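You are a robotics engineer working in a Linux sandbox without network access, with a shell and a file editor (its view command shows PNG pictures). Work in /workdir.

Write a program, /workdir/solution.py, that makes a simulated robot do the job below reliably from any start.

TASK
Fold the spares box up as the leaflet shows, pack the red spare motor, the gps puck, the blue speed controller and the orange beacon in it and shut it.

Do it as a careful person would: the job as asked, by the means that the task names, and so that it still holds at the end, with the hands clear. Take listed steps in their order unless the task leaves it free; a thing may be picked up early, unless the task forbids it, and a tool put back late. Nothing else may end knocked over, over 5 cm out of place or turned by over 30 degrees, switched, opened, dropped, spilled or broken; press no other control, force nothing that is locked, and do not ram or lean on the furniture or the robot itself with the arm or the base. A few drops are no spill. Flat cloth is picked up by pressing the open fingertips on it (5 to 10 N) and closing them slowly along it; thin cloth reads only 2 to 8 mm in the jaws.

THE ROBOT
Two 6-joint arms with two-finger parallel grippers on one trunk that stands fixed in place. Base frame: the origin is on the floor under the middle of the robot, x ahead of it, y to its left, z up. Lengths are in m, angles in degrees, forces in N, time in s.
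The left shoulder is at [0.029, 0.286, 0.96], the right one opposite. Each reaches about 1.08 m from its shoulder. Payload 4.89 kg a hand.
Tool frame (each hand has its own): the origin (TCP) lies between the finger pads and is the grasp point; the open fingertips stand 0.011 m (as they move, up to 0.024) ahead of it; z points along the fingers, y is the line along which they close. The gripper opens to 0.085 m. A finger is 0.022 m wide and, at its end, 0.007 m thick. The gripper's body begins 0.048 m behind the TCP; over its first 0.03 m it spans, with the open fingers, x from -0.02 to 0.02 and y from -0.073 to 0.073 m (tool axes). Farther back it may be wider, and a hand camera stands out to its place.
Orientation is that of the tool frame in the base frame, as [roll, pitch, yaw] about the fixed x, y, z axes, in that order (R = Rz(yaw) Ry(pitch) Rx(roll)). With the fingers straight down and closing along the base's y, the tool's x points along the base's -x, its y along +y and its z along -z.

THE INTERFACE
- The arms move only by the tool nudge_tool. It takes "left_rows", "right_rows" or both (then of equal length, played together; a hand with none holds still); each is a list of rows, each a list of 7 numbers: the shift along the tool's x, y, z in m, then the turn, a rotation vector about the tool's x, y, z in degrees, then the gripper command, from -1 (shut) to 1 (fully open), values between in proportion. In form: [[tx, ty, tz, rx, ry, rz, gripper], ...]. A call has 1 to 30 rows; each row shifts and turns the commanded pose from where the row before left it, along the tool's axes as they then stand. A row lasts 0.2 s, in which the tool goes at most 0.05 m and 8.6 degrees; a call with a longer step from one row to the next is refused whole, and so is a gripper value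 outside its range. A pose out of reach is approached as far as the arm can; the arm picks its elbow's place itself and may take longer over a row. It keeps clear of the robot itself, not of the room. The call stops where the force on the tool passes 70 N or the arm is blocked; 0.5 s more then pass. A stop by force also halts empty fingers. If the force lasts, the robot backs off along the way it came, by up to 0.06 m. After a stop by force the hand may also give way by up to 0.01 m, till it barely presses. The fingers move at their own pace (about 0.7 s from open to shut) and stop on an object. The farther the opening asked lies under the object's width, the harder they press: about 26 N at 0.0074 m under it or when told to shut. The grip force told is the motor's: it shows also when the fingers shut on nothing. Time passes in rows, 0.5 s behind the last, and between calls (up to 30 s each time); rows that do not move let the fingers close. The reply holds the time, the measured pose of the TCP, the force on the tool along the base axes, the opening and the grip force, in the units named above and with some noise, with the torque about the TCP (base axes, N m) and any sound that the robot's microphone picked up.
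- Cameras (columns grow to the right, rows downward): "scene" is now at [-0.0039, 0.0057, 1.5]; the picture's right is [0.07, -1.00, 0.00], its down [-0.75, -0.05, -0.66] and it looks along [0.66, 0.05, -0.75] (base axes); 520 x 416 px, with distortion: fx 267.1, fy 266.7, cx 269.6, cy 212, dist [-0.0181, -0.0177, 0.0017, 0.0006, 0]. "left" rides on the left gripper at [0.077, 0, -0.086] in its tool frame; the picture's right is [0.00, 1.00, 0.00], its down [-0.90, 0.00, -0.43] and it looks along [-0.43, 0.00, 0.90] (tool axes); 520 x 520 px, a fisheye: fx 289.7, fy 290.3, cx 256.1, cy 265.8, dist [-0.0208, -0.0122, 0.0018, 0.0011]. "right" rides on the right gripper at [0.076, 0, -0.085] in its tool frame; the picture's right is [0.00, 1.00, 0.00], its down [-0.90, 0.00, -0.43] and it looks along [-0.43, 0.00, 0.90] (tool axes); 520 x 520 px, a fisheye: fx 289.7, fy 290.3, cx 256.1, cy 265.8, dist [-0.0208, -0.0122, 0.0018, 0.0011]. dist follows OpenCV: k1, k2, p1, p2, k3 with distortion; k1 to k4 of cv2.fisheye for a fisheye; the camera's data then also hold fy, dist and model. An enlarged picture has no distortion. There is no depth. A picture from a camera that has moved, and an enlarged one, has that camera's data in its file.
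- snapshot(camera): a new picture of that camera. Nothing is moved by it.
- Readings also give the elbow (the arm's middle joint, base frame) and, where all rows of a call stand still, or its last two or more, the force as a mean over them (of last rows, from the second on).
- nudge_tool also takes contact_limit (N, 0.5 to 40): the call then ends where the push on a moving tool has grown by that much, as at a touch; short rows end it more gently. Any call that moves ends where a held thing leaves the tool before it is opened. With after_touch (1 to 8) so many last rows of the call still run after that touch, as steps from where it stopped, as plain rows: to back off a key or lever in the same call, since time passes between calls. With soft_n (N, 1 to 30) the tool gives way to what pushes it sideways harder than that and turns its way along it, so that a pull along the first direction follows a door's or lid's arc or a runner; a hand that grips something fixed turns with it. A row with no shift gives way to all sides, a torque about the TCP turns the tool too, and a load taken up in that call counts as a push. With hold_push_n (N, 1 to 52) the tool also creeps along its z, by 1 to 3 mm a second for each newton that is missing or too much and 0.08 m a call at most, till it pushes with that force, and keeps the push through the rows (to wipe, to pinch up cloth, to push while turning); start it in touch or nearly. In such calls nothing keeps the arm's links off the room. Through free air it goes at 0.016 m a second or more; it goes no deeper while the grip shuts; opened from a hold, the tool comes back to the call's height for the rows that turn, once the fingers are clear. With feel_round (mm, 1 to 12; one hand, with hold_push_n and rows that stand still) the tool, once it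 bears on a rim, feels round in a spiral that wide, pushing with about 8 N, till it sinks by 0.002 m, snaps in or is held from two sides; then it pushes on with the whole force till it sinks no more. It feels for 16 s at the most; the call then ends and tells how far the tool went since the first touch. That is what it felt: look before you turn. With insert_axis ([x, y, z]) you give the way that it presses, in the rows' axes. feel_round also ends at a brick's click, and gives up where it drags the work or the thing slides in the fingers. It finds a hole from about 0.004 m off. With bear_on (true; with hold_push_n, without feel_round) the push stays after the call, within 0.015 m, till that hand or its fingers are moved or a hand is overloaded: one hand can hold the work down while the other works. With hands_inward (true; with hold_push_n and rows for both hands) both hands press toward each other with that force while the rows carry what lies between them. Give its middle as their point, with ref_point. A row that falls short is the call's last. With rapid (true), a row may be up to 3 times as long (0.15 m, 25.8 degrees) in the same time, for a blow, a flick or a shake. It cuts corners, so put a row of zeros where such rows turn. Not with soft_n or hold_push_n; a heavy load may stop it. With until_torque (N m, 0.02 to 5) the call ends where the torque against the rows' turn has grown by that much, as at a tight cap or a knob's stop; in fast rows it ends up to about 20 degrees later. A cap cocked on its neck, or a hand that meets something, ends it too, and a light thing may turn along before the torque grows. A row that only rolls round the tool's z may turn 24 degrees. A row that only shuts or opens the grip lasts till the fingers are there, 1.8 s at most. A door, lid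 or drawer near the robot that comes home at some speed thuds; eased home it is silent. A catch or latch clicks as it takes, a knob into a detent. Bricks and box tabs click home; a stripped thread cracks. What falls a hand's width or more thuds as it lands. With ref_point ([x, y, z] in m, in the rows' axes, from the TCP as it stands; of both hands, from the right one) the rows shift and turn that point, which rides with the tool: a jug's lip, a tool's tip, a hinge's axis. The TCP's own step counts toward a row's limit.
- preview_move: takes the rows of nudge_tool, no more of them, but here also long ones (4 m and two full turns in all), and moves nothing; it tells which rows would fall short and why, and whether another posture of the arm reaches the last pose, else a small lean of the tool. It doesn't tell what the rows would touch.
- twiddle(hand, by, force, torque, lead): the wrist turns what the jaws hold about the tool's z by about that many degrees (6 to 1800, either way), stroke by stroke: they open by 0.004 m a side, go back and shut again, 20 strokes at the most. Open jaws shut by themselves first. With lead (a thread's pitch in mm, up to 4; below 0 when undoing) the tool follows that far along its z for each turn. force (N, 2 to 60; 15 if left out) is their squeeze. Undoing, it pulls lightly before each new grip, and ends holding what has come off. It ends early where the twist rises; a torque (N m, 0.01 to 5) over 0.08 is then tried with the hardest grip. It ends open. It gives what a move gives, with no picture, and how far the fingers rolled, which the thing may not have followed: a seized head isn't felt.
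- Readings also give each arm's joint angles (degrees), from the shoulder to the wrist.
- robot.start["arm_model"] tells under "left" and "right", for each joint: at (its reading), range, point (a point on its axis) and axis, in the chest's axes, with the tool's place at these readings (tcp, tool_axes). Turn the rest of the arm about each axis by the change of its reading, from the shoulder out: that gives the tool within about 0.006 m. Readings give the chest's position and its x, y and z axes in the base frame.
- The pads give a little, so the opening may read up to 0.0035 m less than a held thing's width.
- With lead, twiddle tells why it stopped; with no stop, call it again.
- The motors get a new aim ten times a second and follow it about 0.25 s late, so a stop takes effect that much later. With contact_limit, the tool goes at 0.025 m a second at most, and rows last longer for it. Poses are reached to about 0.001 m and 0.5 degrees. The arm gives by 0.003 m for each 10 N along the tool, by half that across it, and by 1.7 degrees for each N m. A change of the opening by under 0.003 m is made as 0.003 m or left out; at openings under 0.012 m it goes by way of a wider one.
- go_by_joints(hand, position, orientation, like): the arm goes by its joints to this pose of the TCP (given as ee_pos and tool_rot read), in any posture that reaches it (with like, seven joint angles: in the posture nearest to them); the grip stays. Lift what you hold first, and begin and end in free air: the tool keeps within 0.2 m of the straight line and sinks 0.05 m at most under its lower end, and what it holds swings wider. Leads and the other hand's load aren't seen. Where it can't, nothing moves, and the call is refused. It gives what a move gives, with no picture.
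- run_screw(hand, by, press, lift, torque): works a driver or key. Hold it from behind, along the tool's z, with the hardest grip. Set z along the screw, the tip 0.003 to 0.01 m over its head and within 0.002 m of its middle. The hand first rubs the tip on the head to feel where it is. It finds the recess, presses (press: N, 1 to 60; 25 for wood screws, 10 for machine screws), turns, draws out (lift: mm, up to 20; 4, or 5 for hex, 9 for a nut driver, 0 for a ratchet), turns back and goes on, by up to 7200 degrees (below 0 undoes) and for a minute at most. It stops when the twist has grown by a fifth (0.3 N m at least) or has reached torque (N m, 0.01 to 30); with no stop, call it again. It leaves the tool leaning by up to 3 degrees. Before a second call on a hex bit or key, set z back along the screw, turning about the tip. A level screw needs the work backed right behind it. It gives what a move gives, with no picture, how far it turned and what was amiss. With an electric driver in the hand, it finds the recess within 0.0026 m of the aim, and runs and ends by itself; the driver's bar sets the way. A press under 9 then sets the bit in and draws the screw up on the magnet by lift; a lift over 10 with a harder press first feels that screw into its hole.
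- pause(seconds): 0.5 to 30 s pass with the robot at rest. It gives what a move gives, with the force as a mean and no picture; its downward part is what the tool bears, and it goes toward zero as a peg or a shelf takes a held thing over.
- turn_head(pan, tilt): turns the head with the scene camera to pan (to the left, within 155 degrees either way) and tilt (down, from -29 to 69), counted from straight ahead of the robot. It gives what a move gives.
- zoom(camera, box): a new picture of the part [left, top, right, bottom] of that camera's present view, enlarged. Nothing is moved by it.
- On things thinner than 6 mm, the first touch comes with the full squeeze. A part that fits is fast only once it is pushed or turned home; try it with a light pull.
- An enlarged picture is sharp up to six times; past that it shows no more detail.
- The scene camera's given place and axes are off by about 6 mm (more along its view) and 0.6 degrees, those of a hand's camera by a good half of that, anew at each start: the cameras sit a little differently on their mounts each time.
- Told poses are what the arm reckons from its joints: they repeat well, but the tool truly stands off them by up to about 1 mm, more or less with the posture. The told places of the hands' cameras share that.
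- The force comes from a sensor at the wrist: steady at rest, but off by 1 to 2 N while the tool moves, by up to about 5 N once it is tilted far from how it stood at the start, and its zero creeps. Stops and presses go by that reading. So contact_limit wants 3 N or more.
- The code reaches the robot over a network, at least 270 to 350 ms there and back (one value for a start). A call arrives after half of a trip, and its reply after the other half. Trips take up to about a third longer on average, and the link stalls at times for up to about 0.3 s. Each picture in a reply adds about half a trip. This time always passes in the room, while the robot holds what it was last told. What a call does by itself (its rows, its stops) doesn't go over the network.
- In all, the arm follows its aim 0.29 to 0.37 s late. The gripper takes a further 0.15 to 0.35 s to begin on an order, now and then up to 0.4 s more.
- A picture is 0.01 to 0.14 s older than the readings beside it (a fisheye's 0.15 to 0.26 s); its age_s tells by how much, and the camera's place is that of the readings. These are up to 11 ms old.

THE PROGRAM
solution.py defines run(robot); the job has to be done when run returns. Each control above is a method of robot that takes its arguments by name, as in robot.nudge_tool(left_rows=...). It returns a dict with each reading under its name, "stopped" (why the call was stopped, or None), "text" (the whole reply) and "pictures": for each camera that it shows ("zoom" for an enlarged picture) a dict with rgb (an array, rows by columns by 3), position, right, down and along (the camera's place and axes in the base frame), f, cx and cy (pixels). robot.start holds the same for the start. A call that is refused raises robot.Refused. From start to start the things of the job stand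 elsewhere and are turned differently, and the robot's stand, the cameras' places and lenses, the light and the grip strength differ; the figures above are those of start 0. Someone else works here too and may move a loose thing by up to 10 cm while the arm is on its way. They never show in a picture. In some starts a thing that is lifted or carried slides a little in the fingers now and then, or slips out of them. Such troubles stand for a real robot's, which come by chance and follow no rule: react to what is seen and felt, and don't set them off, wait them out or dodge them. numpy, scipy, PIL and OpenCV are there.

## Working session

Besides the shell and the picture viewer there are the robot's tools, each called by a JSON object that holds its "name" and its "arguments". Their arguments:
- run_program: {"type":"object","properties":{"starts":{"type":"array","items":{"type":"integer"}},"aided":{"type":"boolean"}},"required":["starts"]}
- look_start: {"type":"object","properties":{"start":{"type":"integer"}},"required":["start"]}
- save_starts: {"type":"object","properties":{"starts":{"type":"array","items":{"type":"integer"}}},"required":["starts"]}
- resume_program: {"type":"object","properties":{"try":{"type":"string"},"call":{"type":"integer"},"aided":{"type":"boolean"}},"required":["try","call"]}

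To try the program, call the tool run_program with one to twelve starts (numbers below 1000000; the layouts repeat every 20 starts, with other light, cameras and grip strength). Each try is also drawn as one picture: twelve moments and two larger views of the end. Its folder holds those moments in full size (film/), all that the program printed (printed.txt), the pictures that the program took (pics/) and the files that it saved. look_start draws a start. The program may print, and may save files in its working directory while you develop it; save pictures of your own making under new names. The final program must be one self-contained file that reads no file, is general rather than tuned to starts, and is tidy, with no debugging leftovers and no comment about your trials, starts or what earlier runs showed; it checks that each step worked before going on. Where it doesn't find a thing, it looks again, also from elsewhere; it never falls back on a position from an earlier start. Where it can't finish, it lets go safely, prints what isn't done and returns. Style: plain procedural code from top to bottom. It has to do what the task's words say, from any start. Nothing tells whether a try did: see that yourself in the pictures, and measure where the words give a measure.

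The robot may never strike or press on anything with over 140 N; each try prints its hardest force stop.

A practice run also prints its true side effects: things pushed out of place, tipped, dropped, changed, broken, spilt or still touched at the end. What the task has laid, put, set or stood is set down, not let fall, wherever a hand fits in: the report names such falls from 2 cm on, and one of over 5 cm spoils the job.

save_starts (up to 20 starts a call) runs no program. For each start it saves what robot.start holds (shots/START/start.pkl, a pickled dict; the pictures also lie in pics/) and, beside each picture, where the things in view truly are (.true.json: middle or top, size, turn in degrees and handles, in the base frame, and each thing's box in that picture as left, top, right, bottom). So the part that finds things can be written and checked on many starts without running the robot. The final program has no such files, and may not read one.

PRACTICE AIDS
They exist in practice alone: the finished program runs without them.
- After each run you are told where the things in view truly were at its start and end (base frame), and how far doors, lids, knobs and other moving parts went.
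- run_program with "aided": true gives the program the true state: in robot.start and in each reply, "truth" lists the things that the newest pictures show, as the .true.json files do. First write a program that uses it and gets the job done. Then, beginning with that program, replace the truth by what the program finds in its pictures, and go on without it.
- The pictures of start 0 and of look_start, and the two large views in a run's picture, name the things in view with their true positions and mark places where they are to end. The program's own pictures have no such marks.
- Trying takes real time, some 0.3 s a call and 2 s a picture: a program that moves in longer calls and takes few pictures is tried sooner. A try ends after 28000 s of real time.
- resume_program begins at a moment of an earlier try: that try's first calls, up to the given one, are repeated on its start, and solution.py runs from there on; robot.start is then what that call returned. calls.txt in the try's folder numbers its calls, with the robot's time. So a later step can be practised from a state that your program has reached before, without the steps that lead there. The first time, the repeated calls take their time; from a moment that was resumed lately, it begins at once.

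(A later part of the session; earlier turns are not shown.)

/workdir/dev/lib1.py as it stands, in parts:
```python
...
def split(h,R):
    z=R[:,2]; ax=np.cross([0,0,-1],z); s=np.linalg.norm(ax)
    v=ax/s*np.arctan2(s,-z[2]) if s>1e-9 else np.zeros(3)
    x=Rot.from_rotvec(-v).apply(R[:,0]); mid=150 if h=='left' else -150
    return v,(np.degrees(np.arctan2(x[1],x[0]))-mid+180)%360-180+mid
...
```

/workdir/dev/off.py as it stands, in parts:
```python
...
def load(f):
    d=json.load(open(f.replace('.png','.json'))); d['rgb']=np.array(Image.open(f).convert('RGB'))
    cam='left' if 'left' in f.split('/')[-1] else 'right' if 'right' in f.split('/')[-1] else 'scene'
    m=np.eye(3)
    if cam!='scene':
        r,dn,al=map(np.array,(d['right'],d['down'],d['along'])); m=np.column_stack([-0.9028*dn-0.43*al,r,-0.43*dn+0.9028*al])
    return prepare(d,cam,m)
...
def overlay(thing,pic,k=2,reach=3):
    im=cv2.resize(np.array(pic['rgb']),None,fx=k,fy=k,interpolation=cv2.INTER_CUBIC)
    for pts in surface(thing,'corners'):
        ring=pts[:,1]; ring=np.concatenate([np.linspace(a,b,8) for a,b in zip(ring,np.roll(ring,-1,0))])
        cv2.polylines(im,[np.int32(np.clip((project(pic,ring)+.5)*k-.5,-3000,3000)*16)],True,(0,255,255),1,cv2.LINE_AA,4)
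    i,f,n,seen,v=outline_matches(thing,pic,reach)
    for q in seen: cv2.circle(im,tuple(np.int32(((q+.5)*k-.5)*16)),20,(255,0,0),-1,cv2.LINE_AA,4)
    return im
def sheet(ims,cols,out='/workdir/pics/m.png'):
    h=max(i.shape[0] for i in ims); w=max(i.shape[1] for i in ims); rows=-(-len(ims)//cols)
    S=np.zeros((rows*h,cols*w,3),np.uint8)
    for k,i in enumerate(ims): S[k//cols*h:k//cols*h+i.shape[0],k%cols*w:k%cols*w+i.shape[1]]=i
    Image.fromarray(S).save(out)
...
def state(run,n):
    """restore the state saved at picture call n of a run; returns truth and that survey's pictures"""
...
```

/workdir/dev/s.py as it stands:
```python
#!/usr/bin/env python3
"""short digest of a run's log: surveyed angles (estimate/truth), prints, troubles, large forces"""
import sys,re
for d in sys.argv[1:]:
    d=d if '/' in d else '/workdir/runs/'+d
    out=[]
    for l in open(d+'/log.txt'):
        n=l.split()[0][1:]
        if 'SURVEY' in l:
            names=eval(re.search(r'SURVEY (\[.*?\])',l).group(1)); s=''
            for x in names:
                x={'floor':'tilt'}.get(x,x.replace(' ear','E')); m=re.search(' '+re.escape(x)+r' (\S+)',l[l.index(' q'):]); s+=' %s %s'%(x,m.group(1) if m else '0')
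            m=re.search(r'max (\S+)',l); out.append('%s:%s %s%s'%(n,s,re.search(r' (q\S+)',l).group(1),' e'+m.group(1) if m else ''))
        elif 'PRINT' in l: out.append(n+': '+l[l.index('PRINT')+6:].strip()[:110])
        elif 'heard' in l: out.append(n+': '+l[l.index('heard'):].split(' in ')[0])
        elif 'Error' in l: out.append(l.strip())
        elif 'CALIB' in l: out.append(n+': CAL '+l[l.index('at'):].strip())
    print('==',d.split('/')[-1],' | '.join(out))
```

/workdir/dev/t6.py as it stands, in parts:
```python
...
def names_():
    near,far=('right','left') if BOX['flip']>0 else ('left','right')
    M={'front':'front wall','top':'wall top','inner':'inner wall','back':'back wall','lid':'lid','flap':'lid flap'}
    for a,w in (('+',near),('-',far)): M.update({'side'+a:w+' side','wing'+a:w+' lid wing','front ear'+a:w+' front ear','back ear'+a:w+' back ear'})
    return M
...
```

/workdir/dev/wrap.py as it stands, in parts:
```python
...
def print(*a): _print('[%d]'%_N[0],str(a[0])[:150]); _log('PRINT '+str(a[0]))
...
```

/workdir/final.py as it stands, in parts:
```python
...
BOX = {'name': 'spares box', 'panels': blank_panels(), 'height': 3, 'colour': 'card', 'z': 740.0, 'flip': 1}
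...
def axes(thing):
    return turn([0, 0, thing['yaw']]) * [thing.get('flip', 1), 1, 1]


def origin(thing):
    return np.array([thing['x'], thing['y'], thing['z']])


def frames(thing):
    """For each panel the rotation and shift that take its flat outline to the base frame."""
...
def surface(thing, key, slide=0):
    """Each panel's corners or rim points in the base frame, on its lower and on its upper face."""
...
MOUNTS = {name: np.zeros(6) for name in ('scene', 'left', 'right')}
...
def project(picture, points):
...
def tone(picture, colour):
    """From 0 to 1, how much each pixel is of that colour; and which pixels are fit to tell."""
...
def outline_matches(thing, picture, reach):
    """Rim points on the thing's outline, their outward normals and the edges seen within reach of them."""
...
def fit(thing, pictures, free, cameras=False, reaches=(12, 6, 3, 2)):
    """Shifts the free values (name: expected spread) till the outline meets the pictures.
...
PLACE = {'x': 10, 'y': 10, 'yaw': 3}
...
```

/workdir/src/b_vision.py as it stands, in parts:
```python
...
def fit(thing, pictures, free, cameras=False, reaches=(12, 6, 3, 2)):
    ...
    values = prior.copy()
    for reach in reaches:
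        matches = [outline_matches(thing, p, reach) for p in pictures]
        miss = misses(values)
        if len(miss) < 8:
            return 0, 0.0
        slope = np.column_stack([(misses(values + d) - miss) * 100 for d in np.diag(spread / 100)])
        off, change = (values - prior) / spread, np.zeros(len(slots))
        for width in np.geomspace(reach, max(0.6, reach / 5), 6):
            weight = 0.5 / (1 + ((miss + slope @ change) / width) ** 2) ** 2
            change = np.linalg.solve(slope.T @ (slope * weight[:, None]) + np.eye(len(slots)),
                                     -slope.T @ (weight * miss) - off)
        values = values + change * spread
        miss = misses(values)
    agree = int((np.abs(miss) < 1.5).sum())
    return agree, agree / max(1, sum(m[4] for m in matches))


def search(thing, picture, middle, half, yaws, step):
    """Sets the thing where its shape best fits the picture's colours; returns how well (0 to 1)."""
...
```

```bash
cd /workdir && cat dev/off.py dev/t8.py; ls runs/041_start0/pics | tail -30 | tr '\n' ' '; grep -n "scene\b.*left" runs/041_start*/log.txt | grep -v SPARE | cut -c1-200
```

```text
import json,glob,time,sys,os
from PIL import Image
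for _f in ('a_head','b_vision'): exec(open('/workdir/src/%s.py'%_f).read())
np.set_printoptions(precision=2,suppress=True,linewidth=200)
def load(f):
    d=json.load(open(f.replace('.png','.json'))); d['rgb']=np.array(Image.open(f).convert('RGB'))
    cam='left' if 'left' in f.split('/')[-1] else 'right' if 'right' in f.split('/')[-1] else 'scene'
    m=np.eye(3)
    if cam!='scene':
        r,dn,al=map(np.array,(d['right'],d['down'],d['along'])); m=np.column_stack([-0.9028*dn-0.43*al,r,-0.43*dn+0.9028*al])
    return prepare(d,cam,m)
def true_pose(T):
    T={t['name']:t for t in T}
    M={'spares box':(0,0),'spares box front wall':(0,-76.6),'spares box back wall':(0,76.6),'spares box left side':(-91.5,0),'spares box right side':(91.5,0),'spares box lid':(0,125.6),'spares box lid flap':(0,268.7),'spares box left lid wing':(-87,197.4),'spares box right lid wing':(87,197.4)}
    a=np.array([complex(*M[n]) for n in M if n in T]); b=1000*np.array([complex(*T[n].get('pivot',T[n]['centre'])[:2]) for n in M if n in T])
    q=((b-b.mean())*np.conj(a-a.mean())).sum(); q/=abs(q); c=b.mean()-q*a.mean()
    return np.array([c.real,c.imag,np.degrees(np.angle(q))])
def overlay(thing,pic,k=2,reach=3):
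    im=cv2.resize(np.array(pic['rgb']),None,fx=k,fy=k,interpolation=cv2.INTER_CUBIC)
    for pts in surface(thing,'corners'):
        ring=pts[:,1]; ring=np.concatenate([np.linspace(a,b,8) for a,b in zip(ring,np.roll(ring,-1,0))])
        cv2.polylines(im,[np.int32(np.clip((project(pic,ring)+.5)*k-.5,-3000,3000)*16)],True,(0,255,255),1,cv2.LINE_AA,4)
    i,f,n,seen,v=outline_matches(thing,pic,reach)
    for q in seen: cv2.circle(im,tuple(np.int32(((q+.5)*k-.5)*16)),20,(255,0,0),-1,cv2.LINE_AA,4)
    return im
def sheet(ims,cols,out='/workdir/pics/m.png'):
    h=max(i.shape[0] for i in ims); w=max(i.shape[1] for i in ims); rows=-(-len(ims)//cols)
    S=np.zeros((rows*h,cols*w,3),np.uint8)
    for k,i in enumerate(ims): S[k//cols*h:k//cols*h+i.shape[0],k%cols*w:k%cols*w+i.shape[1]]=i
    Image.fromarray(S).save(out)
import pickle,re
def state(run,n):
    """restore the state saved at picture call n of a run; returns truth and that survey's pictures"""
    d='/workdir/runs/'+run; S=pickle.load(open(d+'/st_%03d.pkl'%n,'rb'))
    BOX.update(S['BOX']); TABLE.update(S['TABLE']); TABLE_COLOUR.clear(); TABLE_COLOUR.update(S['TC'])
    for k in MOUNTS: MOUNTS[k][:]=S['MOUNTS'][k]
    for s,t in zip(SPARES,S['SPARES']): s.update(t)
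    calls=[int(l.split()[0]) for l in open(d+'/calls.txt') if re.search(r' s (zoom|snapshot)',l)]
    files=[f for f in sorted(glob.glob(d+'/pics/*.png')) if '/000_' not in f]
    S['files']=dict(zip(calls,files)); S['ok']=len(calls)==len(files)
    return S
__name__='x'
exec(open('/workdir/dev/t6.py').read())
for run in sys.argv[1:]:
  out=''
  for l in open('/workdir/runs/'+run+'/log.txt'):
    if 'SURVEY' not in l: continue
    n=int(l.split()[0][1:]); names=eval(re.search(r'SURVEY (\[.*?\])',l).group(1))
    S=state(run,n); P=[load(S['files'][k]) for k in (n-2,n-1,n)]
    if 'ear' in names[0]:
        names=['side+','side-']+names
        for a in '+-':
            if BOX['back ear'+a]==0: BOX['back ear'+a]=-12.
    elif 'side' in names[0] and len(names)==1: names+=['front ear'+names[0][-1],'back ear'+names[0][-1]]
    locate(P)
    for name in names: sweep(name,np.arange(-20 if 'ear' in name else 0,131,4),P)
    q=fit(BOX, P, {**PLACE, **{name: 4 for name in names}}, reaches=(5, 3, 2))[1]
    M=names_(); out+=' | %d '%n+' '.join('%.0f/%s'%(BOX[k],S['truth'].get(M.get(k),{}).get('now')) for k in names)+' q%.2f'%q
  print(run,out)
401_zoom.json 401_zoom.png 402_left.json 402_left.png 403_right.json 403_right.png 406_zoom.json 406_zoom.png 424_zoom.json 424_zoom.png 425_left.json 425_left.png 426_right.json 426_right.png 428_zoom.json 428_zoom.png 446_zoom.json 446_zoom.png 447_left.json 447_left.png 448_right.json 448_right.png 450_zoom.json 450_zoom.png 468_zoom.json 468_zoom.png 469_left.json 469_left.png 470_right.json 470_right.png runs/041_start0/log.txt:8:[15 23] scene -0.8,5.7,8.7,-0.2,-0.2,0.4 left 0.3,-1.0,0.2,0.0,0.0,0.3 right 3.1,3.1,-9.4,-0.1,-0.2,0.6
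runs/041_start0/log.txt:65:[66 117] scene -1.6,8.1,9.4,-0.2,-0.2,0.2 left 0.1,-0.7,0.7,-0.0,0.0,0.5 right 5.3,4.7,-9.2,-0.1,-0.3,0.9
runs/041_start1/log.txt:8:[15 23] scene 0.1,0.8,-2.5,0.4,-0.2,-0.1 left -0.8,-2.0,1.1,0.3,0.1,-0.2 right -0.9,0.1,1.7,0.0,-0.2,-0.2
runs/041_start1/log.txt:49:[58 89] scene 0.1,-0.9,-2.8,0.5,-0.2,-0.1 left -0.8,-1.7,1.4,0.3,0.2,-0.2 right -0.9,0.2,2.1,0.1,-0.3,-0.2
runs/041_start10/log.txt:8:[15 24] scene 6.8,2.7,-11.5,0.1,-0.2,0.4 left 3.2,-0.7,-8.9,0.3,0.0,-0.0 right 3.5,-0.4,-2.9,-0.3,-0.1,0.0
runs/041_start11/log.txt:8:[15 25] scene 4.0,-0.3,-10.1,-0.3,0.1,-0.0 left -0.5,4.7,-1.5,-0.0,-0.1,-0.3 right -2.7,-0.2,-0.9,-0.2,-0.4,-0.2
runs/041_start11/log.txt:42:[50 81] scene 4.7,-1.6,-10.4,-0.3,0.1,0.1 left -0.4,4.8,-1.7,0.0,-0.0,-0.5 right -1.7,-0.8,-1.0,-0.3,-0.6,-0.3
runs/041_start12/log.txt:8:[15 22] scene 1.2,1.7,-5.4,0.2,-0.3,0.2 left -3.9,-1.5,1.8,-0.1,-0.2,-0.0 right -6.5,-0.3,8.9,0.1,-0.0,-0.4
runs/041_start12/log.txt:79:[82 138] scene 0.9,1.0,-6.4,0.1,-0.4,0.3 left -4.1,-1.7,2.2,-0.1,-0.2,-0.1 right -7.1,0.1,8.8,0.1,0.0,-0.5
runs/041_start13/log.txt:8:[15 24] scene 1.7,-3.7,-14.2,-0.2,0.1,0.1 left 4.6,-0.4,-1.9,0.1,-0.0,-0.3 right 2.9,-1.1,-4.3,-0.1,-0.0,-0.3
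runs/041_start3/log.txt:8:[15 24] scene 4.4,1.8,-3.3,0.2,0.4,0.1 left -0.9,1.6,0.1,-0.1,-0.1,0.2 right -1.3,3.9,0.9,-0.1,-0.2,-0.2
runs/041_start3/log.txt:50:[54 90] scene 5.7,2.1,-3.3,0.2,0.5,0.1 left -0.7,1.8,0.1,-0.1,-0.2,0.3 right -0.8,4.0,0.9,-0.1,-0.2,-0.1
runs/041_start4/log.txt:8:[15 24] scene 5.2,0.7,-3.3,-0.1,-0.1,-0.2 left -1.4,2.8,3.4,-0.2,0.1,0.2 right 1.9,-0.4,3.0,-0.2,-0.1,0.0
runs/041_start4/log.txt:42:[50 80] scene 6.8,3.0,-3.2,-0.1,-0.1,-0.4 left -2.0,3.3,3.5,-0.2,0.1,0.4 right 2.3,-0.8,3.6,-0.2,-0.2,0.2
runs/041_start5/log.txt:8:[15 23] scene 6.2,-5.0,-5.6,-0.5,-0.0,0.2 left -3.7,0.4,8.9,-0.1,0.1,-0.1 right 1.6,0.1,-6.5,0.0,-0.1,-0.3
runs/041_start5/log.txt:35:[42 62] scene 6.8,-6.1,-5.6,-0.4,0.0,0.2 left -3.7,0.1,9.0,-0.1,0.1,-0.1 right 1.7,0.2,-6.7,0.1,-0.1,-0.3
runs/041_start7/log.txt:8:[15 23] scene -5.7,3.1,-6.1,0.0,-0.2,-0.0 left 0.4,1.0,-1.9,0.1,-0.1,0.1 right 2.7,1.5,-0.9,-0.0,-0.0,0.3
runs/041_start7/log.txt:50:[54 86] scene -7.3,4.4,-7.2,0.1,-0.3,-0.2 left 0.3,1.6,-1.8,0.1,-0.1,0.3 right 3.3,2.0,-0.7,-0.0,-0.1,0.5
runs/041_start8/log.txt:8:[15 24] scene 6.4,-3.0,-4.2,-0.4,0.2,-0.1 left 2.3,6.0,-7.3,-0.3,-0.1,-0.4 right 0.2,0.8,-0.3,-0.2,0.1,-0.5
runs/041_start8/log.txt:64:[70 115] scene 6.8,-2.7,-5.6,-0.4,0.2,-0.1 left 2.2,5.8,-7.0,-0.3,-0.1,-0.5 right -0.7,0.3,-0.2,-0.2,0.1,-0.6
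runs/041_start9/log.txt:8:[15 25] scene -0.8,4.4,-10.6,0.3,0.1,-0.7 left 0.5,4.1,-4.3,0.1,-0.2,-0.2 right 2.3,1.7,-0.8,-0.1,-0.1,0.3
runs/041_start9/log.txt:86:[90 152] scene -2.6,6.5,-12.5,0.3,0.1,-0.9 left 1.0,5.0,-4.4,0.1,-0.3,0.1 right 3.0,2.1,-0.6,-0.1,-0.2,0.5
```

```bash
cd /workdir && cat > dev/t9.py <<'EOF'
exec(open('/workdir/dev/off.py').read())
ims=[]
for run,n in [a.split(':') for a in sys.argv[1:]]:
    n=int(n); S=state(run,n); P=[load(S['files'][k]) for k in (n-2,n-1,n)]
    for p in P: ims.append(overlay(BOX,p,1))
    for p in P:
        v,ok=tone(p,'card'); ims.append(np.uint8(np.dstack([v*255,v*ok*255,(1-ok)*255])))
sheet(ims,3)
EOF
python3 dev/t9.py 041_start0:352 041_start9:348
```

```text
(no output)
```

View /workdir/pics/m.png

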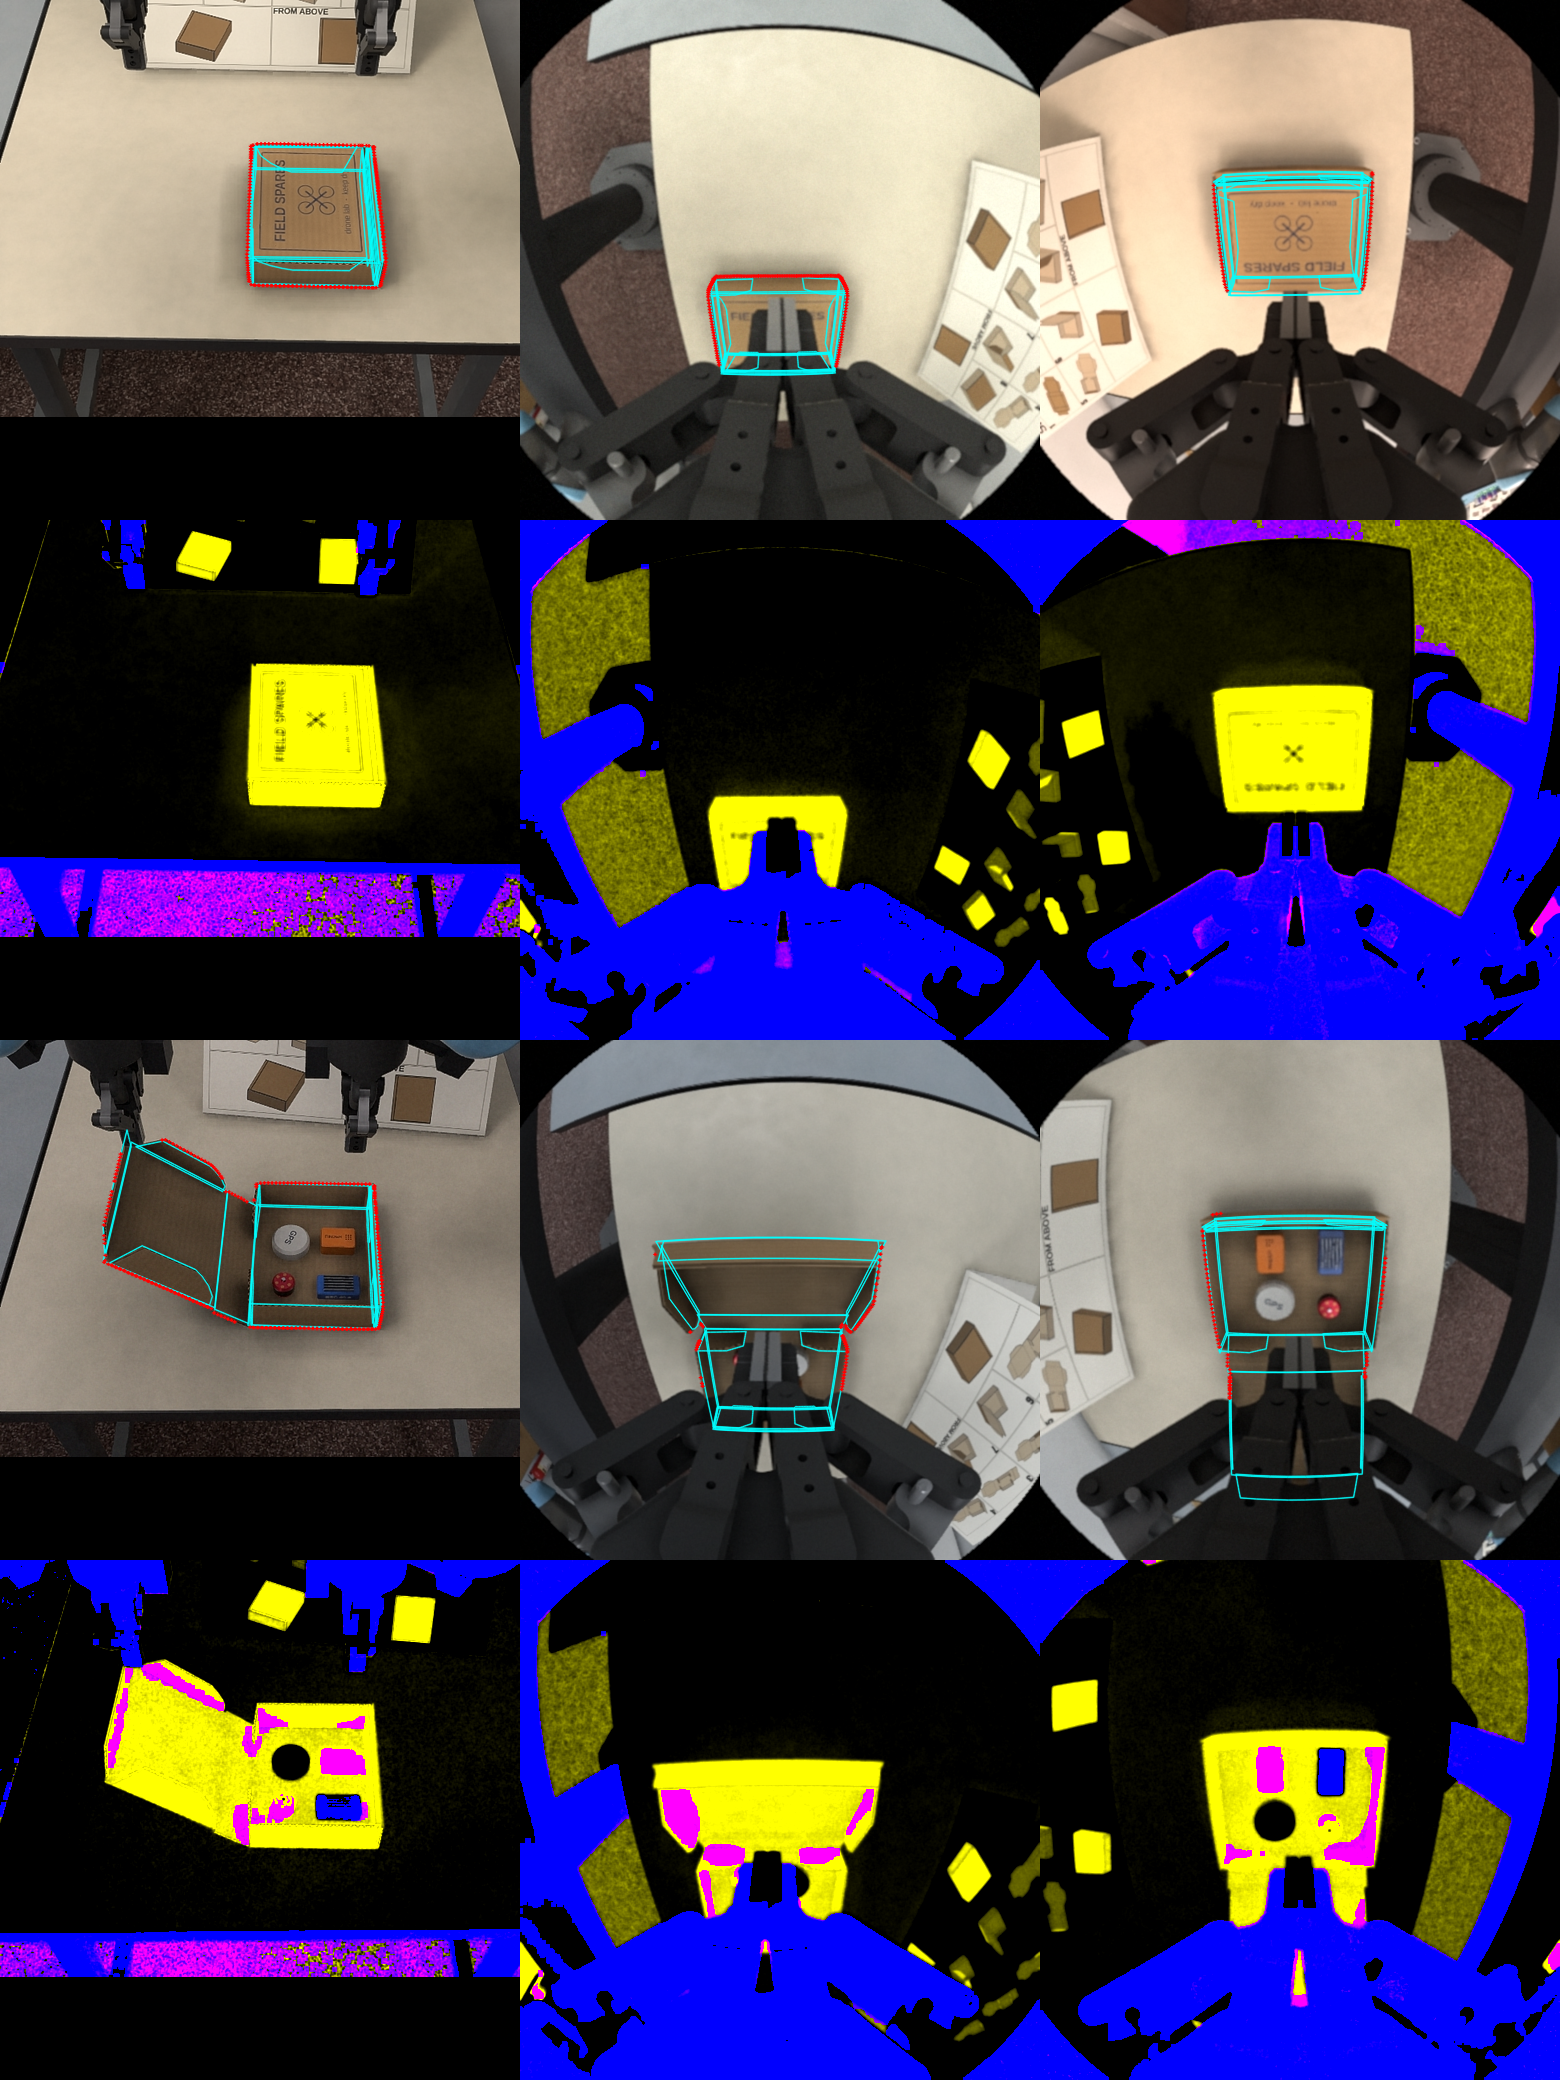

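```bash
cd /workdir && cat dev/t6.py | head -30; cat > dev/t10.py <<'EOF'
exec(open('/workdir/dev/off.py').read())
for s in range(20):
    f=glob.glob('/workdir/shots/%d/**/*scene*.true.json'%s,recursive=True)[0]
    T=json.load(open(f)); T=T['things'] if isinstance(T,dict) else T
    T={t['name'].replace('spares box ',''):t for t in T}
    def d(a,b):
        return '%.1f'%(1000*np.linalg.norm(np.array(T[a]['pivot'])-T[b]['pivot'])) if a in T and b in T else '-'
    print(s,d('front wall','back wall'),d('left side','right side'),d('back wall','lid'),d('lid','lid flap'),d('front wall','wall top'),d('left lid wing','right lid wing'),T.get('spares box',{}).get('size'))
EOF
python3 dev/t10.py
```

```text
exec(open('/workdir/dev/off.py').read())
exec(open('/workdir/src/d_look.py').read())
def names_():
    near,far=('right','left') if BOX['flip']>0 else ('left','right')
    M={'front':'front wall','top':'wall top','inner':'inner wall','back':'back wall','lid':'lid','flap':'lid flap'}
    for a,w in (('+',near),('-',far)): M.update({'side'+a:w+' side','wing'+a:w+' lid wing','front ear'+a:w+' front ear','back ear'+a:w+' back ear'})
    return M
if __name__=='__main__':
  for run,n in (('040_start0',117),('040_start0',145),('040_start2',97),('040_start2',115),('040_start19',103),('040_start19',121),('039_start0',112),('039_start6',151),('038_start2',89)):
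    S=state(run,n); P=[load(S['files'][k]) for k in (n-2,n-1,n)]; t=time.time()
    for a in '+-':
        if BOX['back ear'+a]==0: BOX['back ear'+a]=-12.
        if 40<BOX['front ear'+a]<60: BOX['front ear'+a]=88.
    locate(P)
    names=['side+','side-','front ear+','front ear-','back ear+','back ear-']
    for name in names: sweep(name,np.arange(-16,131,4),P)
    q=fit(BOX, P, {**PLACE, **{name: 4 for name in names}}, reaches=(5, 3, 2))[1]
    M=names_(); print(run,n,' '.join('%.0f/%s'%(BOX[k],S['truth'].get(M[k],{}).get('now')) for k in names),round(q,2),round(time.time()-t,1))
0 153.5 - 48.2 143.4 49.2 - [0.183, 0.153, 0.003]
1 - - - 143.9 48.9 - [0.183, 0.153, 0.003]
2 - - 49.1 142.3 - 174.3 [0.183, 0.153, 0.003]
3 153.6 - 48.8 143.4 49.0 174.5 [0.183, 0.153, 0.003]
4 - - - - 48.8 - [0.183, 0.153, 0.003]
5 - - - 143.6 49.2 173.8 [0.183, 0.153, 0.003]
6 - - - - 49.4 - [0.183, 0.153, 0.003]
7 - - 49.2 142.6 - 174.2 [0.183, 0.153, 0.003]
8 153.4 - 48.5 143.3 49.5 173.7 [0.183, 0.153, 0.003]
9 - - 48.8 143.6 - 174.1 [0.183, 0.153, 0.003]
10 - - - 142.4 48.5 - [0.183, 0.153, 0.003]
11 152.7 - 48.7 143.3 49.6 - [0.183, 0.153, 0.003]
12 - - 48.4 143.8 - 173.8 [0.183, 0.153, 0.003]
13 - 182.9 - - 48.8 - [0.183, 0.153, 0.003]
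14 - - 48.8 143.1 - 174.5 [0.183, 0.153, 0.003]
15 154.0 182.1 - - 48.8 - [0.183, 0.153, 0.003]
16 - - - 142.9 48.7 - [0.183, 0.153, 0.003]
17 153.5 - 49.5 142.4 48.5 174.1 [0.183, 0.153, 0.003]
18 153.1 182.7 - - 49.2 - [0.183, 0.153, 0.003]
19 153.6 - 49.4 142.8 48.5 - [0.183, 0.153, 0.003]
```

```bash
cd /workdir && cat > dev/t11.py <<'EOF'
__name__='x'
exec(open('/workdir/dev/t6.py').read())
from scipy.optimize import least_squares
def views(run):
    V=[]
    for l in open('/workdir/runs/'+run+'/log.txt'):
        n=int(l.split()[0][1:]) if l[0]=='[' else 0
        if 'SURVEY' in l or 'CALIB' in l:
            S=state(run,n); ks=[k for k in range(n-(6 if 'CALIB' in l else 2),n+1) if k in S['files']]
            P=[load(S['files'][k]) for k in ks]; M=names_(); T=S['truth']
            B=dict(BOX)
            for k,t in M.items():
                if T.get(t,{}).get('now') is not None and k!='back': B[k]=float(T[t]['now'])
            V.append((n,B,P,'CALIB' in l))
    return V
run=sys.argv[1]; V=views(run); V=[v for v in V if v[1]['back']<8 and v[1]['floor']==0]
print({k:v.copy() for k,v in MOUNTS.items()})
for n,B,P,c in V:
    BOX.update(B); q=fit(BOX,P,PLACE,reaches=(8,5,3,3)); B.update(BOX); s=''
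    for p in P:
        i,f,nr,seen,v=outline_matches(BOX,p,8); pts=np.concatenate(surface(BOX,'rim')); m=((project(p,pts[i,f])-seen)*nr).sum(1)
        s+=' %s n%d mean %.2f rms %.2f'%(p['camera'][0],len(m),np.median(m),np.sqrt(np.mean(np.minimum(m*m,25))))
    print(n,c,'%.2f'%q[1],s)
# bundle
for extra in (0,1):
  for it in range(3):
    obs=[]
    for j,(n,B,P,c) in enumerate(V):
        BOX.update(B)
        for p in P: obs.append((j,p,outline_matches(BOX,p,(8,5,4)[it]),p.setdefault('orig',(p['f'],p.get('fy',p['f']),p['cx'],p['cy']))))
    cams=['scene','left','right']
    def res(x):
        for k,c in enumerate(cams): MOUNTS[c][:]=x[6*k:6*k+6]
        out=[]; last=-1
        for j,p,(i,f,nr,seen,v),o in obs:
            k=cams.index(p['camera'])
            if j!=last: V[j][1].update(x=x[30+3*j],y=x[31+3*j],yaw=x[32+3*j]); pts=np.concatenate(surface(V[j][1],'rim')); last=j
            e=x[21+3*k:24+3*k]*extra*(k>0); p['f'],p['fy'],p['cx'],p['cy']=o[0]*(1+e[0]/100),o[1]*(1+e[0]/100),o[2]+e[1],o[3]+e[2]
            out.append(((project(p,pts[i,f])-seen)*nr).sum(1)+x[18+k])
        return np.concatenate(out+[x[:18]/np.tile([6,6,6,.5,.5,.5],3),x[21:30]/3])
    if it==0 and extra==0: x=np.concatenate([MOUNTS[c] for c in cams]+[np.zeros(12)]+[[B['x'],B['y'],B['yaw']] for n,B,P,c in V])
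    r=least_squares(res,x,loss='soft_l1',f_scale=.5,max_nfev=8); x=r.x; m=res(x)
  print('extra',extra,'rms %.2f'%np.sqrt(np.mean(np.minimum(m*m,25))),x[:18].reshape(3,6),x[18:30],x[30:].reshape(-1,3)[:3])
EOF
python3 dev/t11.py 041_start9 & python3 dev/t11.py 041_start0 > /tmp/o0; wait; cat /tmp/o0
```

```text
{'scene': array([ -2.62,   6.51, -12.53,   0.29,   0.07,  -0.95]), 'left': array([ 1.03,  4.98, -4.37,  0.14, -0.28,  0.09]), 'right': array([ 2.96,  2.08, -0.56, -0.08, -0.16,  0.55])}
15 True 0.88  l n265 mean -0.02 rms 0.36 r n264 mean 0.03 rms 0.74 l n198 mean -0.10 rms 0.27 r n182 mean -0.45 rms 2.43 s n251 mean 0.15 rms 0.97
90 True 0.92  l n275 mean 0.04 rms 0.20 r n267 mean 0.00 rms 0.70 l n197 mean 0.02 rms 0.23 r n184 mean -0.13 rms 2.39 s n281 mean 0.01 rms 0.14
108 False 0.89  s n302 mean 0.12 rms 0.34 l n199 mean 0.19 rms 0.43 r n181 mean 0.12 rms 2.33
125 False 0.92  s n321 mean 0.14 rms 0.36 l n202 mean 0.03 rms 0.53 r n196 mean 0.26 rms 2.23
143 False 0.90  s n310 mean 0.10 rms 0.43 l n202 mean 0.08 rms 0.49 r n193 mean 0.02 rms 2.50
161 False 0.85  s n301 mean 0.06 rms 0.52 l n199 mean -0.05 rms 0.54 r n175 mean -0.66 rms 2.92
190 False 0.82  s n320 mean 0.12 rms 0.54 l n195 mean 0.00 rms 0.59 r n149 mean -2.68 rms 3.56
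199 False 0.81  s n307 mean 0.15 rms 0.52 l n194 mean 0.04 rms 0.56 r n140 mean -2.72 rms 3.51
extra 0 rms 0.56 [[ -0.89  -0.82 -12.22   0.26   0.05  -0.24]
 [  1.25   4.15  -4.32   0.16  -0.48  -0.66]
 [ -0.63  -2.96  -1.7   -0.24  -0.19  -0.26]] [-0.04  0.12  0.26 -0.    0.   -0.   -0.   -0.   -0.   -0.    0.   -0.  ] [[492.62 -18.87 317.29]
 [502.15 -25.13 359.92]
 [502.14 -25.17 359.89]]
extra 1 rms 0.52 [[ -0.98  -1.42 -12.25   0.25   0.05  -0.21]
 [ -3.32   1.34   0.5   -0.01  -0.46  -0.7 ]
 [  0.69  -3.72  -3.12   0.49  -0.43   0.04]] [-0.04  0.15  0.12 -0.   -0.    0.   -1.72 -1.27  1.42  0.59 -4.56  0.94] [[492.25 -19.13 317.29]
 [501.98 -25.55 359.93]
 [502.01 -25.6  359.92]]
{'scene': array([-1.58,  8.14,  9.36, -0.21, -0.17,  0.18]), 'left': array([ 0.13, -0.75,  0.68, -0.  ,  0.04,  0.47]), 'right': array([ 5.32,  4.69, -9.25, -0.05, -0.32,  0.85])}
15 True 0.92  l n278 mean 0.15 rms 0.35 r n259 mean -0.03 rms 0.23 l n205 mean 0.09 rms 0.28 r n172 mean -0.09 rms 2.38 s n282 mean 0.13 rms 0.69
66 True 0.92  l n273 mean -0.00 rms 0.20 r n265 mean -0.04 rms 0.49 l n201 mean 0.03 rms 0.23 r n176 mean -0.13 rms 2.44 s n280 mean -0.05 rms 0.14
84 False 0.88  s n308 mean 0.10 rms 0.33 l n201 mean 0.16 rms 0.45 r n192 mean 0.13 rms 2.35
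100 False 0.90  s n329 mean 0.08 rms 0.34 l n210 mean 0.03 rms 0.53 r n200 mean 0.18 rms 2.24
118 False 0.90  s n302 mean 0.08 rms 0.39 l n208 mean 0.11 rms 0.49 r n198 mean -0.41 rms 2.61
136 False 0.87  s n304 mean 0.02 rms 0.50 l n203 mean 0.05 rms 0.52 r n163 mean -0.66 rms 3.03
165 False 0.82  s n320 mean 0.07 rms 0.47 l n196 mean 0.00 rms 0.56 r n131 mean -3.81 rms 3.68
174 False 0.81  s n318 mean 0.08 rms 0.50 l n196 mean 0.02 rms 0.54 r n135 mean -3.90 rms 3.69
extra 0 rms 0.54 [[ -2.77   1.17   8.81  -0.27  -0.34   0.87]
 [  0.37  -1.32   0.67   0.04  -0.11  -0.26]
 [  0.52  -0.8  -10.93  -0.21  -0.25   0.01]] [ 0.21  0.08  0.43 -0.    0.   -0.   -0.    0.    0.    0.   -0.   -0.  ] [[699.27 -54.07   4.63]
 [571.03 -64.82   0.58]
 [571.29 -65.11   0.61]]
extra 1 rms 0.51 [[ -3.06   0.64   8.78  -0.27  -0.34   0.87]
 [ -3.13  -3.42   4.47  -0.12  -0.15  -0.3 ]
 [  1.26  -0.76 -11.     0.42  -0.29   0.25]] [ 0.22  0.12  0.32  0.    0.    0.   -1.36 -0.81  1.36  0.17 -3.4  -0.06] [[699.13 -54.41   4.61]
 [570.86 -65.19   0.56]
 [571.16 -65.49   0.63]]
```

```bash
cd /workdir && cat > dev/t12.py <<'EOF'
__name__='x'
exec(open('/workdir/dev/t6.py').read())
src=open('/workdir/src/b_vision.py').read()
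var=sys.argv[1]; reaches=eval(sys.argv[2])
if 'c' in var: src=src.replace("0.5 / (1 + ((miss + slope @ change) / width) ** 2) ** 2","0.5 / (1 + ((miss + slope @ change) / width) ** 2)")
if 'w' in var: src=src.replace("max(0.6, reach / 5)","max(0.6, reach / 2.5)")
exec(src)
for run in sorted(glob.glob('/workdir/runs/041_*'))+sorted(glob.glob('/workdir/runs/040_*')):
    run=run.split('/')[-1]; out=run[:3]+run[9:]
    for k in MOUNTS: MOUNTS[k][:]=0
    for l in open('/workdir/runs/'+run+'/log.txt'):
        if 'CALIB' not in l: continue
        n=int(l.split()[0][1:]); keep={k:v.copy() for k,v in MOUNTS.items()}; S=state(run,n)
        for k in MOUNTS: MOUNTS[k][:]=keep[k]
        P=[load(S['files'][k]) for k in range(n-6,n+1) if k in S['files']][-5:]
        search(BOX, P[0], origin(BOX), (40, 40), [BOX['yaw']], 3)
        q=fit(BOX,P,PLACE,cameras=True,reaches=reaches); s=[]
        for p in P:
            i,f,nr,seen,v=outline_matches(BOX,p,6); pts=np.concatenate(surface(BOX,'rim')); m=((project(p,pts[i,f])-seen)*nr).sum(1)
            s.append(np.sqrt(np.mean(np.minimum(m*m,25))))
        T=S['truth']; M=names_(); Fr=frames(BOX); D=[]
        for nm,t in M.items():
            if t in T and nm in ('front','back','side+','side-','lid','flap'):
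                part=BOX['panels'][nm]; R,p=Fr[part['parent']]; D.append((R@part['crease']+p-1000*np.array(T[t]['pivot']))@axes(BOX))
        out+=' | q%.2f rms %.2f err %s max %.1f'%(q[1],max(s),np.round(np.mean(D,0)[:2],1),np.abs(np.array(D)[:,:2]).max()) if D else ' | q%.2f rms %.2f'%(q[1],max(s))
    print(out)
EOF
python3 dev/t12.py - "(20,14,8,5,3,2,2)" > /tmp/o1 & python3 dev/t12.py cw "(20,14,10,8,6,4,3,2)" > /tmp/o2; wait; paste /tmp/o1 /tmp/o2 | cut -c1-230
```

```text
0410 | q0.93 rms 1.94 err [0.2 1.4] max 2.0 | q0.92 rms 2.39 err [1.4 1.8] max 3.3	0410 | q0.95 rms 0.91 err [-0.7  0.6] max 1.0 | q0.92 rms 1.26 err [-0.1  1.1] max 1.7
0411 | q0.88 rms 0.43 err [0.5 0.9] max 1.4 | q0.98 rms 0.75 err [0.9 0.6] max 1.8	0411 | q0.88 rms 0.42 err [0.5 0.8] max 1.6 | q0.98 rms 0.75 err [0.9 0.6] max 1.8
04110 | q0.97 rms 0.43 err [ 0.6 -0.1] max 0.7	04110 | q0.97 rms 0.42 err [ 0.5 -0.1] max 0.8
04111 | q0.81 rms 0.78 err [ 0.7 -0.6] max 1.2 | q0.98 rms 0.37 err [ 0.9 -0.5] max 1.7	04111 | q0.81 rms 0.78 err [ 0.7 -0.6] max 1.2 | q0.98 rms 0.39 err [ 0.9 -0.5] max 1.7
04112 | q0.86 rms 0.87 err [ 0.6 -0.3] max 1.1 | q0.97 rms 0.45 err [ 0.3 -0.6] max 1.3	04112 | q0.86 rms 0.86 err [ 0.6 -0.3] max 1.1 | q0.97 rms 0.45 err [ 0.3 -0.6] max 1.3
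04113 | q0.81 rms 2.48 err [0.7 2.1] max 3.1	04113 | q0.83 rms 1.16 err [-0.3  0.6] max 1.0
0413 | q0.94 rms 0.36 err [0.4 0.6] max 0.9 | q0.98 rms 0.48 err [0.5 0.6] max 1.1	0413 | q0.94 rms 0.36 err [0.4 0.6] max 1.0 | q0.98 rms 0.48 err [0.5 0.5] max 1.1
0414 | q0.82 rms 1.88 err [-2.   0.9] max 2.4 | q0.92 rms 1.96 err [-2.   1.8] max 2.8	0414 | q0.87 rms 0.97 err [-0.9 -0.1] max 1.9 | q0.96 rms 1.11 err [-0.6  1.2] max 1.6
0415 | q0.97 rms 0.48 err [-0.1 -0. ] max 1.1 | q0.98 rms 0.72 err [0.4 0.2] max 1.0	0415 | q0.97 rms 0.46 err [-0.  -0.1] max 1.1 | q0.98 rms 0.71 err [0.3 0.1] max 0.9
0417 | q0.98 rms 0.76 err [0.5 0.6] max 1.0 | q0.98 rms 0.24 err [0.6 0.5] max 1.7	0417 | q0.98 rms 0.75 err [0.5 0.6] max 0.9 | q0.98 rms 0.23 err [0.6 0.5] max 1.8
0418 | q0.97 rms 0.49 err [-0.2  1.4] max 1.9 | q0.98 rms 0.49 err [-0.1  1.8] max 2.2	0418 | q0.97 rms 0.49 err [-0.3  1.3] max 1.9 | q0.98 rms 0.49 err [-0.1  1.7] max 2.2
0419 | q0.90 rms 2.27 err [0.2 1.4] max 2.1 | q0.92 rms 2.37 err [0.5 0.9] max 2.7	0419 | q0.93 rms 1.29 err [-0.7  0.7] max 1.0 | q0.94 rms 1.17 err [-0.7  0. ] max 1.7
0400 | q0.93 rms 1.97 err [0.2 1.3] max 1.9 | q0.92 rms 2.28 err [1.2 1.8] max 3.0	0400 | q0.94 rms 1.02 err [-0.6  0.6] max 0.9 | q0.94 rms 1.05 err [-0.  1.] max 1.1
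04019 | q0.81 rms 0.68 err [0.5 0.7] max 1.0 | q0.98 rms 0.69 err [0.3 0.5] max 0.6	04019 | q0.81 rms 0.60 err [0.4 0.8] max 1.1 | q0.98 rms 0.69 err [0.3 0.4] max 0.6
0402 | q0.98 rms 0.83 err [-0.8  0.3] max 1.5 | q0.98 rms 0.84 err [-0.5  0.1] max 1.1	0402 | q0.98 rms 0.77 err [-0.7  0.1] max 1.6 | q0.98 rms 0.79 err [-0.4 -0.1] max 1.1
```

```bash
cd /workdir && cat > dev/t13.py <<'EOF'
__name__='x'
exec(open('/workdir/dev/t6.py').read())
ims=[]
for run in sys.argv[1:]:
    for l in open('/workdir/runs/'+run+'/log.txt'):
        if 'CALIB' in l: n=int(l.split()[0][1:])
    S=state(run,n); P=[load(S['files'][k]) for k in range(n-6,n+1) if k in S['files']][-5:]
    keep={k:v.copy() for k,v in MOUNTS.items()}
    ims+=[overlay(BOX,p,1,8) for p in P[:4]]
    for p in P[:4]:
        for k in MOUNTS: MOUNTS[k][:]=keep[k]
        for _ in range(3): q=fit(BOX,[p],{},cameras=True,reaches=(14,10,8,6,4,3))
        print(run,p['camera'],p.get('age_s'),q,MOUNTS[p['camera']],p['blur'])
sheet(ims[:8],4)
EOF
python3 dev/t13.py 041_start9 041_start4 041_start0 041_start3
```

```text
041_start9 left 0.183 (274, np.float64(0.9856115107913669)) [-0.32  5.92 -4.27  0.19 -0.21 -0.17] -0.01736727177787997
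041_start9 right 0.232 (264, np.float64(0.9565217391304348)) [ 0.6   3.16 -0.42 -0.05 -0.13  0.29] -0.04212287786406887
041_start9 left 0.2 (196, np.float64(0.98989898989899)) [ 2.29  4.55 -3.98 -0.05 -0.39 -0.18] -0.07209684034322522
041_start9 right 0.236 (193, np.float64(0.9698492462311558)) [-3.18 -0.07 -0.04 -0.01 -0.26  0.29] -0.0778287429437508
041_start4 left 0.256 (243, np.float64(0.9642857142857143)) [-1.34 -2.63  3.17 -0.28  0.28  0.25] 0.020862889274614268
041_start4 right 0.199 (286, np.float64(0.9930555555555556)) [ 2.08 -1.12  3.39 -0.23 -0.11 -0.04] 0.04357427036527112
041_start4 left 0.234 (196, np.float64(0.98989898989899)) [-2.89  0.97  3.56 -0.29  0.17  0.21] 0.028568130154341377
041_start4 right 0.194 (206, np.float64(0.9903846153846154)) [ 3.27 -0.69  4.08 -0.21 -0.34 -0.04] -0.07953931579948104
041_start0 left 0.209 (273, np.float64(0.978494623655914)) [-0.59 -0.22  0.76  0.03  0.07  0.24] -0.018884842199192325
041_start0 right 0.207 (263, np.float64(0.9704797047970479)) [ 4.56  5.97 -9.07  0.03 -0.47  0.64] -0.00823042665325303
041_start0 left 0.22 (203, np.float64(0.9902439024390244)) [ 0.76 -1.18  0.96 -0.11 -0.01  0.2 ] -0.10002055564586516
041_start0 right 0.195 (183, np.float64(0.953125)) [-1.95  2.91 -9.29 -0.01 -0.27  0.6 ] 0.010839258535090107
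041_start3 left 0.182 (245, np.float64(0.9607843137254902)) [-1.06  1.57  0.09 -0.13 -0.09  0.26] 0.0150742723827226
041_start3 right 0.162 (288, np.float64(0.9829351535836177)) [-1.77  4.1   0.54 -0.03 -0.12 -0.23] 0.027467087972574893
041_start3 left 0.197 (187, np.float64(0.9689119170984456)) [-0.58  1.55  0.37 -0.15 -0.23  0.23] 0.009915441338860638
041_start3 right 0.177 (201, np.float64(0.9804878048780488)) [-0.3   3.42  1.59 -0.06 -0.33 -0.24] -0.1263049362537269
```

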